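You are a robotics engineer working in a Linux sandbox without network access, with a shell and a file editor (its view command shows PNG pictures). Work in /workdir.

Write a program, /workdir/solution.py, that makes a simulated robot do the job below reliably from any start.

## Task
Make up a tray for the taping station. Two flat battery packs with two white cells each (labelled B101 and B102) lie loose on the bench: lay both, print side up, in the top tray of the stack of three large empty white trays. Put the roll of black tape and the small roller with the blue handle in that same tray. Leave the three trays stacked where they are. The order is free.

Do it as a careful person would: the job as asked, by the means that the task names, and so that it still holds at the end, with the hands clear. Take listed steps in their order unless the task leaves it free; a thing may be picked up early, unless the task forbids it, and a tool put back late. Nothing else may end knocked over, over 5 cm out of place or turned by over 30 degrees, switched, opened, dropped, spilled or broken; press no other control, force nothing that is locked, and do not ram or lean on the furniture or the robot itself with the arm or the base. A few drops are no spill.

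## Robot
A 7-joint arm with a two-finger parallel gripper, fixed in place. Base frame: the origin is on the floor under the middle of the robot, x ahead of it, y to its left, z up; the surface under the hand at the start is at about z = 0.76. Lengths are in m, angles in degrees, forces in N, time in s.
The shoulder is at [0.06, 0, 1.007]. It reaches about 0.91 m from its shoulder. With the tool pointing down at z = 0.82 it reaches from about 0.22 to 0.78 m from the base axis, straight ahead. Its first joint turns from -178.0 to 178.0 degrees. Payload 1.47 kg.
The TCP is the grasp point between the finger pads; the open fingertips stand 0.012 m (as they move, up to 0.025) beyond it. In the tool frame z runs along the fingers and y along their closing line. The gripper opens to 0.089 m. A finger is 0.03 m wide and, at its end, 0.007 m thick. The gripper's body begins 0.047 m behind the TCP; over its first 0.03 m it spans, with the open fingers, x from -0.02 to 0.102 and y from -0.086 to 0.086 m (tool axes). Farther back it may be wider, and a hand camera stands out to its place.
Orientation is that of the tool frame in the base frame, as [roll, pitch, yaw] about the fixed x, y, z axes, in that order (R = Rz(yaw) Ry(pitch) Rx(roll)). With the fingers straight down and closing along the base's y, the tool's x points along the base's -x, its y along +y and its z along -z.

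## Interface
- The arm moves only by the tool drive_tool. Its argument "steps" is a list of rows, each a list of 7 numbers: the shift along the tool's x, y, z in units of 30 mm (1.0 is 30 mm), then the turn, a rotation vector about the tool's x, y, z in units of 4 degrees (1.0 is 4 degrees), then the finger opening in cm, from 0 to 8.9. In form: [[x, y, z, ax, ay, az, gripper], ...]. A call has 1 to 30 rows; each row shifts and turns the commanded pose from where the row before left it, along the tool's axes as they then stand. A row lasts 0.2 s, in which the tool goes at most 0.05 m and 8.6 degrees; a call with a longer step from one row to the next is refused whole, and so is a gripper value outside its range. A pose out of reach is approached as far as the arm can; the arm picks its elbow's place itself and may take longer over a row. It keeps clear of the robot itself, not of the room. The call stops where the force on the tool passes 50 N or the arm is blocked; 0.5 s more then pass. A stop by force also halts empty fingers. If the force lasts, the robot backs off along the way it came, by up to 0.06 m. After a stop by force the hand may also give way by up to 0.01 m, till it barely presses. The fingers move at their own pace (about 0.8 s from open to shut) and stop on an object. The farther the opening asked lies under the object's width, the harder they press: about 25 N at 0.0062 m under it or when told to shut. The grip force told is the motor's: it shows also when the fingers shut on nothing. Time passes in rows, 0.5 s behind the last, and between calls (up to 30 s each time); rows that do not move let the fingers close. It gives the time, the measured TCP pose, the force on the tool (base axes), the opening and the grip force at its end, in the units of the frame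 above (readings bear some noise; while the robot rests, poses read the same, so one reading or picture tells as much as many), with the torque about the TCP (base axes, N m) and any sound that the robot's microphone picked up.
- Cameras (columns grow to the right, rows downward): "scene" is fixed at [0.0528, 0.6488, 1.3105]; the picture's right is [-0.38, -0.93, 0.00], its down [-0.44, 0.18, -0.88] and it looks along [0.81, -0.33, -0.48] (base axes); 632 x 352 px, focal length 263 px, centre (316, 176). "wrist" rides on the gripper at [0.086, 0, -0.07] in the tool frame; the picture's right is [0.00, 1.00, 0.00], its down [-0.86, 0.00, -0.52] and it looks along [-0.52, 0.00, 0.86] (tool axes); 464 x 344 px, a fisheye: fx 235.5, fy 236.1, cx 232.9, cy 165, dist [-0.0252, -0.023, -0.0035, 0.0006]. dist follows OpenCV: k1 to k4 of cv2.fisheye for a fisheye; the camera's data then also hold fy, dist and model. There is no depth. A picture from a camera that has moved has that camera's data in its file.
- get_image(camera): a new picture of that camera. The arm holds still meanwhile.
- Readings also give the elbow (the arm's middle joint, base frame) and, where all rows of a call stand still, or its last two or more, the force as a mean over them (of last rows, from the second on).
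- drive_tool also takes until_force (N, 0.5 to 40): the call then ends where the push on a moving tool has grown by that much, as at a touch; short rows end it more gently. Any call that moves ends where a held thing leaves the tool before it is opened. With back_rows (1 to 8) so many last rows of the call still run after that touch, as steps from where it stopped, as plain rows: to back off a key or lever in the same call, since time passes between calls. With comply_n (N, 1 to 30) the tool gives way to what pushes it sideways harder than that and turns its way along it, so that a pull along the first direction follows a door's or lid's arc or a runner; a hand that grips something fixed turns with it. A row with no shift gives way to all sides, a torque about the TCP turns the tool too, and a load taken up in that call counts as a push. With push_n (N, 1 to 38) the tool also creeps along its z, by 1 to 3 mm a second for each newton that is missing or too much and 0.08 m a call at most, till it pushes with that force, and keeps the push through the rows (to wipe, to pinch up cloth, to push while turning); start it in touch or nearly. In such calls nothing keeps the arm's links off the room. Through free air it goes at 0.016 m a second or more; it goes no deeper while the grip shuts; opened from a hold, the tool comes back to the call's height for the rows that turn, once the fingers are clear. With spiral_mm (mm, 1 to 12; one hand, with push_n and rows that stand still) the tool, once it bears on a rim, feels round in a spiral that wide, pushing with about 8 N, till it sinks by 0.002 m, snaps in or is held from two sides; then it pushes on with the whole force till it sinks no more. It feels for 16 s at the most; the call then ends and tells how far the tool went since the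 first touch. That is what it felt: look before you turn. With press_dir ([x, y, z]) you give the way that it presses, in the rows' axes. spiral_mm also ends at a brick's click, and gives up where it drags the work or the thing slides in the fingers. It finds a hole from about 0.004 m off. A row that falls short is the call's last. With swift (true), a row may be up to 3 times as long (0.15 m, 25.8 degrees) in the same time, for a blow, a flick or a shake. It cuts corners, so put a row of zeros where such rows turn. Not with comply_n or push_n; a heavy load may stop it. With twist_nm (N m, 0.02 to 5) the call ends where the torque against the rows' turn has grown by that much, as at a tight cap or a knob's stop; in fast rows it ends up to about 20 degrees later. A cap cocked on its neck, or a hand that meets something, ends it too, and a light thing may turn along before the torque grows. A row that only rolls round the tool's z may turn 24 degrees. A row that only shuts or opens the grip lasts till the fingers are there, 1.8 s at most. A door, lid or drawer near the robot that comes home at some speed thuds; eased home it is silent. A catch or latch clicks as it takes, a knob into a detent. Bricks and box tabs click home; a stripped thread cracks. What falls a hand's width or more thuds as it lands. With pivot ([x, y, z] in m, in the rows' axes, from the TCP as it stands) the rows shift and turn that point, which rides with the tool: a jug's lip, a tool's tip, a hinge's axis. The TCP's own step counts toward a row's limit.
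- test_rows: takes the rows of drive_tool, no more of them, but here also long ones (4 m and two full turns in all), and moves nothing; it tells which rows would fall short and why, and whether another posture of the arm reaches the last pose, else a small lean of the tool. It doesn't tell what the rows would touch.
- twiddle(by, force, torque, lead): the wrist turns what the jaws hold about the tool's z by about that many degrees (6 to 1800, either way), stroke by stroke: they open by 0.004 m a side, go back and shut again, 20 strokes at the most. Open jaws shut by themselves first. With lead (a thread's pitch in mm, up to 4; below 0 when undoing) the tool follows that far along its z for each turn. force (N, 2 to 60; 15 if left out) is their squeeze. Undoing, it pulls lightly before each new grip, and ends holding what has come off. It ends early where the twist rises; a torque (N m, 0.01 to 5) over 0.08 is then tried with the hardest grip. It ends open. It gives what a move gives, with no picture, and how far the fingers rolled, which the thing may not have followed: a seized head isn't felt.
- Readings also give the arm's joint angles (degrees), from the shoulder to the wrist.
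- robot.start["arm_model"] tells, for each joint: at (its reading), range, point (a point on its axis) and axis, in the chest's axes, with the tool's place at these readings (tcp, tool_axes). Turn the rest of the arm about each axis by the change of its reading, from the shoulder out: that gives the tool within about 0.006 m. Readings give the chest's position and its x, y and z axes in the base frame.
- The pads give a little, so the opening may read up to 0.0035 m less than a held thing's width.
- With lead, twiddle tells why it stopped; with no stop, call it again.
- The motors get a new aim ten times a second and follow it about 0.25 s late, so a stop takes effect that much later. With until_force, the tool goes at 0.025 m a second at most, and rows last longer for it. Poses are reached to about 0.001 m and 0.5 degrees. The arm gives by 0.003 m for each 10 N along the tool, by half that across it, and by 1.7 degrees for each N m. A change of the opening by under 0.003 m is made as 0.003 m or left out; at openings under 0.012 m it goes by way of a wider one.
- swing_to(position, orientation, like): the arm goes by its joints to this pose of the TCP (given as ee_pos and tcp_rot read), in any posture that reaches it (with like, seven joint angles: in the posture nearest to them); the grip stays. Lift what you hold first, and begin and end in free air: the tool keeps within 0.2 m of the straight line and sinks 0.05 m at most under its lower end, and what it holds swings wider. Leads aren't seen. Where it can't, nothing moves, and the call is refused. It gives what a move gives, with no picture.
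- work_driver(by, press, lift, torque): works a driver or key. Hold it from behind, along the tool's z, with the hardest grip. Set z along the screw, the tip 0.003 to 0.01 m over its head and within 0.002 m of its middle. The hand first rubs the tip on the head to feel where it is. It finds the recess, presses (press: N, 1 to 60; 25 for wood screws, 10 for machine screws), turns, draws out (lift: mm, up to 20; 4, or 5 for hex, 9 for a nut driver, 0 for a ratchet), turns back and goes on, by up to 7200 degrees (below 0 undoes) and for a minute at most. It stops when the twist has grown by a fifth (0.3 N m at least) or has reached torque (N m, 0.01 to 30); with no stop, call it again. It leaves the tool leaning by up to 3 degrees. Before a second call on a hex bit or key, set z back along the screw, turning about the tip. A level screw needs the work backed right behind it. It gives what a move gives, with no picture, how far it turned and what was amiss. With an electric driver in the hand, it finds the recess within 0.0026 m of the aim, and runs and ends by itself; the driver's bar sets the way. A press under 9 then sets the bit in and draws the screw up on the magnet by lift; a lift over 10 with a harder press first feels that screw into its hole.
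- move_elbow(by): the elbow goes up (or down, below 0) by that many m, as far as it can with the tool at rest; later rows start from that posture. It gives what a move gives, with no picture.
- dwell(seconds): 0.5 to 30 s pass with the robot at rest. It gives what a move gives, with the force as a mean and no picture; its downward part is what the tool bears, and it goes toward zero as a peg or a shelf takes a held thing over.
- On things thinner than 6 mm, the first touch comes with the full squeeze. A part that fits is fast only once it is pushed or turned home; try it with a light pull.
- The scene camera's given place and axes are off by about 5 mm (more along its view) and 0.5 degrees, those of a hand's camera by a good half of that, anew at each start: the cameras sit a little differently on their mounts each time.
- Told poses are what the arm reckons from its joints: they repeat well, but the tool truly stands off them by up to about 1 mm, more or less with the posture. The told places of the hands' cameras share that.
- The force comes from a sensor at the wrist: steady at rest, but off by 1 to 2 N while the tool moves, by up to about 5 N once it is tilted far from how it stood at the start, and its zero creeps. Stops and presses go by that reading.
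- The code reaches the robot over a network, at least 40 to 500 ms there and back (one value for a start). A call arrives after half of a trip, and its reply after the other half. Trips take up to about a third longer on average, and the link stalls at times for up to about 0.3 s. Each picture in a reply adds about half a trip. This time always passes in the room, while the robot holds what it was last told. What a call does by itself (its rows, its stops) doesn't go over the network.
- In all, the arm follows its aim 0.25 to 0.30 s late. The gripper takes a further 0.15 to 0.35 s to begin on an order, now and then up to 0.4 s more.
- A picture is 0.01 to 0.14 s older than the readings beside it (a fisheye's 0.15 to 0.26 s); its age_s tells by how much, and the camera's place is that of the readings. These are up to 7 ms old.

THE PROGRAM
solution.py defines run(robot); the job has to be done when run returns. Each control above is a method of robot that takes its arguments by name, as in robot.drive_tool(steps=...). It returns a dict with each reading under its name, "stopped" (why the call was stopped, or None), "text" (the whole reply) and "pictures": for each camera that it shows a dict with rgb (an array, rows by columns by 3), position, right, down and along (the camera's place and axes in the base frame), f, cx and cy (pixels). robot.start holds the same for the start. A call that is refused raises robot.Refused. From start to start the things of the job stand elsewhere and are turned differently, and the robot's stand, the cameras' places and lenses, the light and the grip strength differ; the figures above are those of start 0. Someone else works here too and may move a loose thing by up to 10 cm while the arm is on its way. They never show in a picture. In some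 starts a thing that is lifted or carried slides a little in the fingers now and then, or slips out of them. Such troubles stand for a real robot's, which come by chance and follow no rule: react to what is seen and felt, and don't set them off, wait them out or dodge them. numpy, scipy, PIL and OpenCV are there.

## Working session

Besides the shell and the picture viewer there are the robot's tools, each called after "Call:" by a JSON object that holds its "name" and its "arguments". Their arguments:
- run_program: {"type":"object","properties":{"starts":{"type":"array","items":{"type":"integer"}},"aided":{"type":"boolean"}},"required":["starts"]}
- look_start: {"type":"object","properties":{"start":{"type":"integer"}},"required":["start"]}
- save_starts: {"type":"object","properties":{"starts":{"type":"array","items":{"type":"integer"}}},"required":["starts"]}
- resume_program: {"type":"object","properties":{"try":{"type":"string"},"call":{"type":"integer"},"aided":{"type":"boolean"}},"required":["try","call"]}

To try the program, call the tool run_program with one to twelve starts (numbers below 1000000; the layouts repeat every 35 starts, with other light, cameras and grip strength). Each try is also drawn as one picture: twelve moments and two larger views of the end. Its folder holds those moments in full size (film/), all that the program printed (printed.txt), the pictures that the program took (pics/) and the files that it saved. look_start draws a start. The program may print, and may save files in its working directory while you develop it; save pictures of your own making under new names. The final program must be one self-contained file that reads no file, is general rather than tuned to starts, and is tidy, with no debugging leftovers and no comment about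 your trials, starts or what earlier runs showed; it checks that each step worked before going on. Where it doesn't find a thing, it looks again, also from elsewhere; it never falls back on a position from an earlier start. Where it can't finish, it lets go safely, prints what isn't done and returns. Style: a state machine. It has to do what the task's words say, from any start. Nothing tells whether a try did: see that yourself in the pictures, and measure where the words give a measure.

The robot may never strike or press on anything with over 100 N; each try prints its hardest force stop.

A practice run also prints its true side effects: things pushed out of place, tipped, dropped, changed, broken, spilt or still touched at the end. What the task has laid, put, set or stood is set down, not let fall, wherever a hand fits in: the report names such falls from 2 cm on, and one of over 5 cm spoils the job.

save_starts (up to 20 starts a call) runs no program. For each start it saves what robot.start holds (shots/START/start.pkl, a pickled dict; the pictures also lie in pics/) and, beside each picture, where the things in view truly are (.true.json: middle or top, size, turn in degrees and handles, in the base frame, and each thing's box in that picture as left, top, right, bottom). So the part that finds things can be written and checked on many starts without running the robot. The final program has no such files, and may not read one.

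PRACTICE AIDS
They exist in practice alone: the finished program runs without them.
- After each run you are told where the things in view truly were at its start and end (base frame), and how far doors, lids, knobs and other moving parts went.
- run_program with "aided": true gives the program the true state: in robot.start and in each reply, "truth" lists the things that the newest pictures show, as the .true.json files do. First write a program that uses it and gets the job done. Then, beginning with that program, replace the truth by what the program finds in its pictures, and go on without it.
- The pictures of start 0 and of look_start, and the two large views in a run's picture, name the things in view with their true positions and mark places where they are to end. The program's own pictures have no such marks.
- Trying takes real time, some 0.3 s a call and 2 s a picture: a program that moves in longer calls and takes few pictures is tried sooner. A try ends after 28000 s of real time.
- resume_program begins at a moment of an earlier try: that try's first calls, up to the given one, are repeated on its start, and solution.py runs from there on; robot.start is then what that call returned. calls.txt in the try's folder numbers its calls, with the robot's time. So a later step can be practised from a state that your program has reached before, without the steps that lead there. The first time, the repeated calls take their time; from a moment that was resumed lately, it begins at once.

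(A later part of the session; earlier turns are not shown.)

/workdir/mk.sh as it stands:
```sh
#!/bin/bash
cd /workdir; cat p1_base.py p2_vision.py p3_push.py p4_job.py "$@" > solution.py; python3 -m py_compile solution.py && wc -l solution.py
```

Call:
{"name": "resume_program", "arguments": {"try": "runs/042_start134", "call": 200, "aided": true}}

```text
start 134: the program ran to its end; ended at 360 s after 1 calls; force stops 0; side effects: pack tipped; pack tape tipped; pack is still touched; picture: runs/045_start134/film.png
truly, at the start (base frame, m): plain battery pack middle [0.049, 0.627, 0.763], turned 143.0 degrees; large tray middle [0.431, 0.368, 0.794], turned -45.0 degrees; plain battery pack middle [0.54, 0.092, 0.763], turned 51.0 degrees; insulating tape middle [0.128, 0.397, 0.769], turned -65.0 degrees; tape roller middle [0.739, 0.045, 0.769], turned 147.0 degrees; laid tape strip middle [0.542, 0.157, 0.766], turned 51.0 degrees; lead of pack b one zero one middle [0.538, 0.189, 0.762], turned to -0.9 degrees (shut 0.0, open 90.0); roller wheel middle [0.684, 0.08, 0.772], turned to -0.0 degrees (shut 0.0, open 360.0); tape strip middle [0.619, 0.207, 0.761], turned -43.0 degrees; tape strip middle [0.568, 0.255, 0.761], turned -43.0 degrees; tape strip middle [0.632, 0.22, 0.761], turned -43.0 degrees; tape strip middle [0.581, 0.268, 0.761], turned -43.0 degrees; tape strip middle [0.644, 0.233, 0.761], turned -43.0 degrees; tape strip middle [0.593, 0.281, 0.761], turned -43.0 degrees; tape strip middle [0.657, 0.246, 0.761], turned -43.0 degrees; tape strip middle [0.605, 0.294, 0.761], turned -43.0 degrees
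truly, at the end (base frame, m): plain battery pack middle [0.138, 0.481, 0.885], turned 135.0 degrees; large tray middle [0.431, 0.368, 0.794], turned -45.0 degrees; plain battery pack middle [0.51, 0.48, 0.792], turned 135.0 degrees; insulating tape middle [0.462, 0.4, 0.798], turned -100.0 degrees; tape roller middle [0.567, 0.361, 0.798], turned -135.0 degrees; laid tape strip middle [0.083, 0.499, 0.915], turned 135.0 degrees; lead of pack b one zero two middle [0.053, 0.501, 0.928], turned to -2.9 degrees (shut 0.0, open 90.0); carrier pad middle [0.292, 0.686, 0.771], turned -45.0 degrees; laptop base middle [0.292, 0.686, 0.788], turned -45.0 degrees; laid tape strip middle [0.445, 0.489, 0.795], turned 135.0 degrees; large battery tray middle [0.431, 0.368, 0.781], turned -45.0 degrees; large battery tray middle [0.431, 0.368, 0.768], turned -45.0 degrees; roller wheel middle [0.522, 0.315, 0.801], turned to 55.9 degrees (shut 0.0, open 360.0)
truly, parts that move: lead of pack b one zero one turns from 0 (shut) to 90 (open) degrees: -0.9 at the start, -2.7 to -0.9 on the way, -1.2 at the end; roller wheel turns from 0 (shut) to 360 (open) degrees: -0 at the start, -0.8 to 55.9 on the way, 55.9 at the end; probe clamp lever turns from -3 (shut) to 80 (open) degrees: 80 at the start, 80 to 80 on the way, 80 at the end; lead of pack b one zero two turns from 0 (shut) to 90 (open) degrees: -2.9 at the start, -2.9 to -2.9 on the way, -2.9 at the end
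[0.1149, 0.4599, 0.9157] [135.0, 0.2, 134.9] [4.7, 68.4, 106.2, 145.7, -107.5, 95.2, 18.0] [1.8, 1.4, -2.2] [0.322, 0.072, 1.129]
plain battery pack [0.138, 0.481, 0.885] 135.0 45
large tray [0.431, 0.368, 0.794] -45.0 0
plain battery pack [0.51, 0.48, 0.792] 135.0 0
```

```bash
cd /workdir && ./mk.sh
```

```text
1593 solution.py
```

```bash
cd /workdir && cat p1_base.py
```

```text
"""Make up a tray: two battery packs, a roll of tape and a roller go into the top tray.

The tape and the roller are gripped from above. A pack is wider than the jaws, so it is
pushed round and part way over the bench's edge, taken by its faces, stood on its far edge
in a pocket of the tray and let down on the lower finger.

Lengths are in m and angles in radians. The bench frame has its origin on the front edge,
before the tray's middle: u runs to the right, v away from the robot, and z up from the top.
"""
from collections import Counter
from copy import copy
from dataclasses import dataclass, replace
from enum import Enum, auto
from itertools import cycle, product

import cv2
import numpy as np
from scipy import ndimage
from scipy.optimize import least_squares, minimize
from scipy.spatial.transform import Rotation

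rad = np.radians
RIGHT, AWAY, UP = np.eye(3)

NOMINAL_TOP = 0.76
FULLY_OPEN = 0.089
FINGER_HALF_WIDTH = 0.015
FINGER_THICKNESS = 0.0063
MAST = np.array([-0.105, 0.17, 0.0])
STAND_MIDDLE = np.array([0.01, 0.04, NOMINAL_TOP])
STAND_HALF = (0.15, 0.17)
CAMERA_MOUNT = np.array([0.086, 0.0, -0.07])


class Setback(Exception):
    """A step did not work; the state machine decides what to try next."""


# ---------------------------------------------------------------- geometry

def unit(vector):
    vector = np.asarray(vector, float)
    return vector / np.linalg.norm(vector)


def wrap(angle, period=2 * np.pi):
    return (angle + period / 2) % period - period / 2


def heading(azimuth):
    return np.array([np.cos(azimuth), np.sin(azimuth), 0.0])


def azimuth_of(vector):
    return float(np.arctan2(vector[1], vector[0]))


def spin(angle):
    """Rotation about the vertical."""
    c, s = np.cos(angle), np.sin(angle)
    return np.array([[c, -s, 0.0], [s, c, 0.0], [0.0, 0.0, 1.0]])


def turn(rotation_vector):
    return Rotation.from_rotvec(rotation_vector).as_matrix()


def turn_vector(matrix):
    return Rotation.from_matrix(matrix).as_rotvec()


def at_height(point, z):
    return np.array([point[0], point[1], z])


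def along_line(corners, count):
    """Evenly spaced points on the line through the corners."""
    lengths = np.concatenate([[0], np.cumsum(np.linalg.norm(np.diff(corners, axis=0), axis=1) + 1e-6)])
    return np.column_stack([np.interp(np.linspace(0, lengths[-1], count), lengths, column)
                            for column in np.transpose(corners)])


def from_above(azimuth, lean=0.0):
    """Tool axes with a level closing line; fingers and camera lean out towards the azimuth."""
    x = heading(azimuth) * np.cos(lean) + UP * np.sin(lean)
    z = heading(azimuth) * np.sin(lean) - UP * np.cos(lean)
    return np.column_stack([x, np.cross(z, x), z])


def from_side(azimuth, dip, side):
    """Tool axes with one finger over the other; side 1 has the camera on the left."""
    z = heading(azimuth) * np.cos(dip) - UP * np.sin(dip)
    y = side * (heading(azimuth) * np.sin(dip) + UP * np.cos(dip))
    return np.column_stack([np.cross(y, z), y, z])


def tip_length(opening):
    """How far the fingertips stand beyond the TCP."""
    return float(np.interp(opening, [0.0, 0.02, 0.04, 0.06, 0.08, 0.089],
                           [0.0245, 0.0253, 0.0243, 0.0213, 0.0157, 0.012]))


# ---------------------------------------------------------------- the arm

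class Kinematics:
    """The arm's own model, used to choose postures and the ways between them."""

    EASE = np.array([0.0, 0.0, 1.0, 0.0, 0.5, 0.0, 0.0])
    WRIST_FOLD = rad(-62)
    WRIST_SEEDS = rad([(0, 45), (0, -30), (-90, 80), (90, 80)])

    def __init__(self, start):
        model = start["arm_model"]
        chest, origin = np.array(start["chest axes"]).T, np.array(start["chest position"])
        self.zero = rad(model["at"])
        self.low, self.high = rad(model["range"]).T
        self.points = np.array(model["point"]) @ chest.T + origin
        self.axes = np.array([unit(chest @ axis) for axis in model["axis"]])
        self.skews = [np.cross(np.eye(3), axis) for axis in self.axes]
        self.tcp = chest @ model["tcp"] + origin
        self.tool = turn(turn_vector(chest @ np.array(model["tool_axes"]).T))
        self.shoulder = self.points[0]
        self.high[0] = azimuth_of(MAST - self.shoulder)
        self.low[5] = self.WRIST_FOLD
        elbow, wrist = self.points[[3, 5]]
        self.stretch = np.linalg.norm(elbow - self.shoulder) + np.linalg.norm(wrist - elbow)
        self.wrist_offset = np.linalg.norm(np.cross(self.tcp - wrist, self.tool[:, 2]))
        self.hand_length = (self.tcp - wrist) @ self.tool[:, 2]

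    def forward(self, joints):
        """The TCP's place and axes, its Jacobian and the places of the joints."""
        axes, shift = np.eye(3), np.zeros(3)
        places, directions = [], []
        for point, axis, skew, angle in zip(self.points, self.axes, self.skews, joints - self.zero):
            places.append(axes @ point + shift)
            directions.append(axes @ axis)
            axes = axes @ (np.eye(3) + np.sin(angle) * skew + (1 - np.cos(angle)) * skew @ skew)
            shift = places[-1] - axes @ point
        place, places, directions = axes @ self.tcp + shift, np.array(places), np.array(directions)
        jacobian = np.vstack([np.cross(directions, place - places).T, directions.T])
        return place, axes @ self.tool, jacobian, places

    def spare_reach(self, place, axes):
        """By how much the arm is short of being stretched out at this pose."""
        flange = place - self.hand_length * axes[:, 2] - self.shoulder
        along = flange @ axes[:, 2]
        across = np.sqrt(max(flange @ flange - along ** 2, 0.0))
        return self.stretch - np.hypot(along, across - self.wrist_offset)

    def mast_gap(self, places):
        """The forearm's point nearest to the mast, and the level vector from the mast to it."""
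        elbow, wrist = places[[3, 5]]
        level = at_height(wrist - elbow, 0.0)
        point = elbow + (wrist - elbow) * np.clip((MAST - elbow) @ level / (level @ level + 1e-9), 0, 1)
        return point, at_height(point - MAST, 0.0)

    def strain(self, joints, jacobian, places):
        """Residuals that keep the elbow up, the joints off their limits and the arm off the mast; their slopes."""
        over = joints - np.clip(joints, self.low + 0.3, self.high - 0.3)
        point, gap = self.mast_gap(places)
        close = min(np.linalg.norm(gap) - 0.15, 0.0)
        widening = (np.arange(7) < 4) * (np.cross(jacobian[3:].T, point - places) @ unit(gap)) if close else np.zeros(7)
        slopes = np.vstack([np.diag(self.EASE), np.diag(6.0 * (over != 0)), 30 * widening])
        return np.concatenate([self.EASE * joints, 6.0 * over, [30 * close]]), slopes

    def solve(self, place, axes, seed, relax=25):
        """A posture for the pose near the seed, eased for some steps; None if there is none."""
        joints = np.array(seed, float)
        for step in range(relax + 30):
            here, here_axes, jacobian, places = self.forward(joints)
            strain, slopes = self.strain(joints, jacobian, places)
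            jacobian[3:] *= 0.3
            error = np.concatenate([place - here, 0.3 * turn_vector(axes @ here_axes.T)])
            if step >= relax and np.linalg.norm(error) < 3e-4:
                free = np.linalg.norm(self.mast_gap(places)[1]) > 0.08
                return joints if free and self.low[6] + 0.08 < joints[6] < self.high[6] - 0.08 else None
            weight = 1e-4 * (step < relax)
            damping = (2e-5 + weight + 0.1 * error @ error) * np.eye(7)
            change = np.linalg.solve(jacobian.T @ jacobian + weight * slopes.T @ slopes + damping,
                                     jacobian.T @ error - weight * slopes.T @ strain)
            joints += change / max(1.0, np.abs(change).max() / 0.5)
            joints[:6] = np.clip(joints[:6], self.low[:6] + 0.08, self.high[:6] - 0.08)
            joints[6] = wrap(joints[6])
        return None

    def postures(self, place, axes):
        """Postures for the pose as (cost, joints), the easiest first."""
        bearing = azimuth_of(place - self.hand_length * axes[:, 2] - self.shoulder)
        found = []
        for roll, bend in self.WRIST_SEEDS:
            seed = np.array([min(bearing, 1.5), 0.5, 0.0, 1.9, roll, bend, 0.0])
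            rest = self.forward(seed)[1].T @ axes
            seed[6] = np.arctan2(rest[1, 0] - rest[0, 1], rest[0, 0] + rest[1, 1])
            joints = self.solve(place, axes, seed)
            if joints is not None and self.forward(joints)[3][3, 2] > self.shoulder[2] - 0.02:
                if all(np.abs(joints - other).max() > 0.3 for _, other in found):
                    found.append((float(np.sum(self.strain(joints, *self.forward(joints)[2:])[0] ** 2)), joints))
        return sorted(found, key=lambda entry: entry[0])

    def track(self, first, last, poses, stiffness):
        """Smooth postures along the poses; stiffness weighs tilts about the tool's x, y, z."""
        count = len(poses)
        path = np.linspace(first, last, count + 2)
        bends = 2 * np.eye(count) - np.eye(count, k=1) - np.eye(count, k=-1)
        for _ in range(30):
            matrix = np.kron(bends, np.eye(7)) + 0.1 * np.eye(7 * count)
            pull = path[:-2] - 2 * path[1:-1] + path[2:]
            for i, (place, axes) in enumerate(poses):
                here, here_axes, jacobian, places = self.forward(path[i + 1])
                weights = np.diag(stiffness) @ axes.T
                strain, slopes = self.strain(path[i + 1], jacobian, places)
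                rows = np.vstack([60 * jacobian[:3], weights @ jacobian[3:], 0.2 * slopes])
                error = np.concatenate([60 * (place - here),
                                        weights @ turn_vector(axes @ here_axes.T), -0.2 * strain])
                matrix[7 * i:7 * i + 7, 7 * i:7 * i + 7] += rows.T @ rows
                pull[i] += rows.T @ error
            change = np.linalg.solve(matrix, pull.ravel()).reshape(count, 7)
            path[1:-1] += change / max(1.0, np.abs(change).max() / 0.25)
            path[1:-1] = np.clip(path[1:-1], self.low + 0.06, self.high - 0.06)
            if np.abs(change).max() < 0.005:
                break
        return path

    def thin_out(self, path, tolerance):
        """The postures of a path that straight joint moves need to stay within the tolerance."""
        def marks(joints):
            place, axes, _, _ = self.forward(joints)
            return place + 0.08 * np.vstack([np.zeros(3), axes.T])

        wanted = [marks(joints) for joints in path]
        kept, i = [], 0
        while i < len(path) - 1:
            j = len(path) - 1
            while j > i + 1 and any(np.abs(marks(joints) - wanted[i + k]).max() > tolerance for k, joints
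                                    in enumerate(np.linspace(path[i], path[j], j - i + 1))):
                j -= 1
            kept.append(path[j])
            i = j
        return kept


class Arm:
    """Moves in the bench frame, each checked against the readings."""

    def __init__(self, robot):
        self.robot = robot
        self.model = Kinematics(robot.start)
        self.origin, self.frame = NOMINAL_TOP * UP, np.eye(3)
        self.grip = min(robot.start["opening"], FULLY_OPEN)
        self.least_hold = None
        self._read(robot.start)

    def _read(self, reply):
        self.joints = rad(reply["joint angles"])
        self.opening = reply["opening"]
        self.measured = self.frame.T @ (np.array(reply["ee_pos"]) - self.origin)
        self.place = self.measured
        self.axes = self.frame.T @ Rotation.from_euler("xyz", reply["tcp_rot"], degrees=True).as_matrix()
        if self.least_hold is not None and self.opening < self.least_hold:
            self.least_hold = None
            raise Setback("it slipped out of the fingers")
        return reply["stopped"] or ""

    def move_frame(self, origin, angle):
        """Put the frame's origin at a point of the present frame and turn it by the angle."""
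        self.origin, self.frame = self.origin + self.frame @ origin, self.frame @ spin(angle)
        self.place, self.axes = spin(-angle) @ (self.place - origin), spin(-angle) @ self.axes

    def in_base(self, place, axes):
        return self.origin + self.frame @ place, self.frame @ axes

    def in_bench(self, place, axes):
        return self.frame.T @ (place - self.origin), self.frame.T @ axes

    @property
    def shoulder(self):
        return self.frame.T @ (self.model.shoulder - self.origin)

    def bearing(self, place):
        return azimuth_of(place[:2] - self.shoulder[:2])

    def spare_reach(self, place, axes):
        return self.model.spare_reach(*self.in_base(place, axes))

    def postures(self, place, axes):
        return self.model.postures(*self.in_base(place, axes))

    def posture_for(self, pose, then=(), nearness=0.03):
        """An easy posture for the pose, near the present one, from which the further poses can be followed."""
        options = sorted(self.postures(*pose),
                         key=lambda option: option[0] + nearness * np.sum((option[1] - self.joints) ** 2))
        if not options:
            raise Setback("the pose is out of reach")
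        return next((joints for _, joints in options if self.follow(joints, then) is not None), options[0][1])

    def follow(self, joints, poses):
        """The posture that the arm drifts into along the poses; None if it can't keep to them."""
        for pose in poses:
            before, joints = joints, self.model.solve(*self.in_base(*pose), joints, relax=0)
            if joints is None or np.abs(joints - before).max() > 1.2:
                return None
        return joints

    def _rows(self, poses, step, swivel):
        rows, reached = [], []
        place, axes = self.place, self.axes
        for goal, goal_axes in poses:
            twist = turn_vector(axes.T @ goal_axes)
            count = int(max(1, np.ceil(np.linalg.norm(goal - place) / step),
                            np.ceil(np.linalg.norm(twist) / swivel)))
            shift = (goal - place) / count
            for _ in range(count):
                row = [*(axes.T @ shift / 0.03), *(twist / count / rad(4)), min(100 * self.grip, 8.9)]
                rows.append([float(value) for value in row])
                place, axes = place + shift, axes @ turn(twist / count)
                reached.append((place, axes))
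        return rows, reached

    def can_glide(self, poses):
        rows, _ = self._rows(poses, 0.03, rad(15))
        return "fall short" not in self.robot.test_rows(steps=rows[:30])["text"]

    def glide(self, poses, step=0.025, swivel=rad(7), touch=None):
        """Go through the poses on straight lines. True if a touch of that force ended it."""
        rows, reached = self._rows(poses, step, swivel)
        options = {} if touch is None else {"until_force": touch}
        for first in range(0, len(rows), 30):
            axes_before = self.axes
            stopped = self._read(self.robot.drive_tool(steps=rows[first:first + 30], **options))
            place, axes = reached[first:first + 30][-1]
            if "as much as was asked" in stopped:
                if np.allclose(axes, axes_before, atol=1e-6):
                    self.axes = axes
                return True
            if stopped or np.linalg.norm(self.measured - place) > 0.006:
                raise Setback(f"the hand did not get there ({stopped or 'it fell short'})")
            self.place, self.axes = place, axes
        return False

    def shift(self, by, **options):
        return self.glide([(self.place + by, self.axes)], **options)

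        if abs(opening - self.grip) > 1e-4 or abs(opening - self.opening) > 0.003:
            self.grip = opening
            place, axes = self.place, self.axes
            rows, _ = self._rows([(place, axes)] * 3, 1.0, 1.0)
            if not self._read(self.robot.drive_tool(steps=rows)):
                self.place, self.axes = place, axes

    def swing(self, joints, routes, stiffness=(0.2, 0.2, 0.0), tolerance=0.045):
        """Go to the posture by the joints, on the first route of via points that the TCP can keep to."""
        goal, goal_axes = self.in_bench(*self.model.forward(joints)[:2])
        twist = turn_vector(self.axes.T @ goal_axes)
        for via in routes:
            poses = [self.in_base(place, self.axes @ turn(share * twist))
                     for place, share in zip(along_line([self.place, *via, goal], 16), np.linspace(0, 1, 16))]
            path = self.model.track(self.joints, joints, poses[1:-1], stiffness)
            if all(np.linalg.norm(self.model.forward(posture)[0] - place) < tolerance
                   for posture, (place, _) in zip(path, poses)):
                break
        for posture in self.model.thin_out(path, tolerance):
            place, axes = self.model.forward(posture)[:2]
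            pose = {"position": place.tolist(),
                    "orientation": Rotation.from_matrix(axes).as_euler("xyz", degrees=True).tolist()}
            try:
                stopped = self._read(self.robot.swing_to(**pose, like=np.degrees(posture).tolist()))
            except self.robot.Refused:
                stopped = self._read(self.robot.swing_to(**pose))
            if stopped:
                raise Setback(f"the swing was stopped ({stopped})")
            self.place, self.axes = self.in_bench(place, axes)
```

```bash
cd /workdir && cat t15.py && cat mk.sh && cat ed.py && grep -n "def \|^class " p4_job.py
```

```text
import pickle,sys,time
src=open('solution.py').read()
for a,b in eval(sys.argv[1]):
    assert a in src,a;src=src.replace(a,b)
exec(src)
class R:
    Refused=KeyError
    def swing_to(s,position,orientation,like):
        s.L.append(rad(like));return {'joint angles':like,'opening':.004,'ee_pos':position,'tcp_rot':orientation,'stopped':None}
rng=np.random.default_rng(1);out=[]
for n,c,yaw in[(18,(.573,.368),-45),(9,(.608,.403),-45),(0,(.665,-.095),-90),(5,(.665,-.045),-90),(11,(.665,-.145),-90),(22,(.765,-.045),-90)]:
  r=R();r.start=pickle.load(open(f'shots/{n}/start.pkl','rb'));j=Job(r);a=j.arm;m=a.model
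  a.origin=np.array([*c,0.76])-0.262*heading(rad(yaw+90));a.frame=spin(rad(yaw));j.tray=Outline(0.262*AWAY,0,TRAY.half);j.overreach=0.09
  a.glide=lambda *x,**k:None;j.let_down=lambda *x:None;lanes=LANES[open_lanes(a)]
  cases=[]
  for u in lanes[::3]:
    P=edge_pose(a,np.array([u,0,0]),np.pi/2)
    for _,q in a.postures(*P)[:2]:
      a.axes=P[1];S=raised(j.holding(np.array([u,CARRY_LINE,0]),np.pi/2,rad(45)),.04);G=np.array([np.clip(u,-GATE,GATE),S[0][1],.1416])
      tw=turn_vector(P[1].T@S[1]);poses=[(P[0]+t*(S[0]-P[0]),P[1]@turn(t*tw)) for t in np.linspace(0,1,8)]+[(p,S[1]) for p in np.linspace(S[0],G,6)]
      q=a.follow(q,poses)
      if q is not None: cases.append(q)
  if n==18: cases.append(rad([-21.4,37.0,96.2,141.2,-105.2,48.9,12.2]))
  for q in cases:
    for st in([],[j.pockets()[0].part(BERTH,PACK.half)]):
      j.stowed[PACK]=st;a.joints=q;a.place,a.axes=a.in_bench(*m.forward(q)[:2]);r.L=[q];t0=time.time()
      try: j.lay_down()
      except Setback as e: print(n,e);continue
      dt=time.time()-t0;low=1;gap=1
      for q0,q1 in zip(r.L,r.L[1:]):
        for qq in np.linspace(q0,q1,8):
          F=m.forward(qq);p,A=a.in_bench(*F[:2]);low=min(low,*[(p+A@[x,0,.09])[2] for x in(-.095,.095)]);gap=min(gap,np.linalg.norm(m.mast_gap(F[3])[1]))
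      if low<.055: print(n,len(st),round(low*1000),np.degrees(q).round(),np.degrees(r.L[-1]).round())
      out.append((low,len(r.L)-1,np.degrees(np.abs(np.diff(r.L,axis=0)).max()),gap,dt,np.degrees(np.array(r.L)[:,3].max()),np.degrees(np.array(r.L)[:,5].min())))
o=np.array(out);print(sys.argv[1][-90:],'\n',len(o),'lowest',(np.sort(o[:,0])[:10]*1000).round(),'n<55',(o[:,0]<.055).sum(),'swings',o[:,1].mean().round(1),'jump',o[:,2].max().round(),'mast',o[:,3].min().round(3),'t',o[:,4].max().round(1),'j4',o[:,5].max().round(),'j6',o[:,6].min().round())
#!/bin/bash
cd /workdir; cat p1_base.py p2_vision.py p3_push.py p4_job.py "$@" > solution.py; python3 -m py_compile solution.py && wc -l solution.py
def sub(f,a,b,n=1):
    s=open(f).read();assert s.count(a)>=1,(f,a);open(f,'w').write(s.replace(a,b) if n==0 else s.replace(a,b,n))
P1,P2,P3,P4='p1_base.py','p2_vision.py','p3_push.py','p4_job.py'
def between(f,a,b,new):
    s=open(f).read();i=s.index(a);j=s.index(b,i);open(f,'w').write(s[:i]+new+s[j:])
29:class State(Enum):
50:class Job:
53:    def __init__(self, robot):
64:    def run(self):
82:    def lacking(self, kind):
85:    def worth_trying(self, kind):
88:    def chores(self):
91:    def pockets(self):
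95:    def berths(self):
100:    def kept_free(self):
104:    def in_tray(self):
107:    def seated(self, kind, thing):
110:    def over_tray(self, kind, thing):
113:    def astray(self):
115:        def in_the_way(thing):
123:    def take_up(self, kind, thing):
131:    def ground(self, points):
138:    def obstacles(self):
143:    def back_of_bench(self):
149:    def view(self):
154:    def travel(self, pose, then=()):
162:    def look_at(self, target, height, azimuth=None):
173:    def sight_tray(self, target, azimuth):
181:    def make_sure_it_is_there(self):
187:    def touch_down(self, expected, force=2.5):
195:    def hover_before(self, opening, poses):
199:    def descend(self, pose):
203:    def stroke(self, poses, force=14.0):
213:    def find_tray(self):
227:    def measure_bench(self):
249:    def on_the_walls(self, view, kind):
259:    def take_stock(self):
277:    def loose_things(self, view, target, half):
285:    def sees_upended_tape(self, view, target):
294:    def search(self):
311:    def locate(self, view):
320:    def look_close(self):
341:    def free_spots(self, behind, end_for_end):
359:    def grips(self):
383:    def route_to(self, spot, point, azimuths, lean, overhang):
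393:    def plan_carry(self):
410:    def grip(self):
417:    def pick_up(self):
429:    def set_down(self):
434:    def release(self, pose):
442:    def away_from_tray(self, azimuth):
446:    def hemmed_in(self):
452:    def shove(self, points, facing):
463:    def topple(self):
469:    def make_room(self):
479:    def planner(self):
483:    def push(self):
502:    def nudge(self):
508:            def trespass(points):
520:    def holding(self, far_edge, azimuth, dip):
525:    def take_at_edge(self):
552:    def turn_over(self):
560:    def bring_over(self):
570:    def lay_down(self):
589:    def stand_on_edge(self, pose, advance):
604:    def let_down(self, pose, advance):
620:    def recover(self):
641:    def park(self):
654:def run(robot):
```

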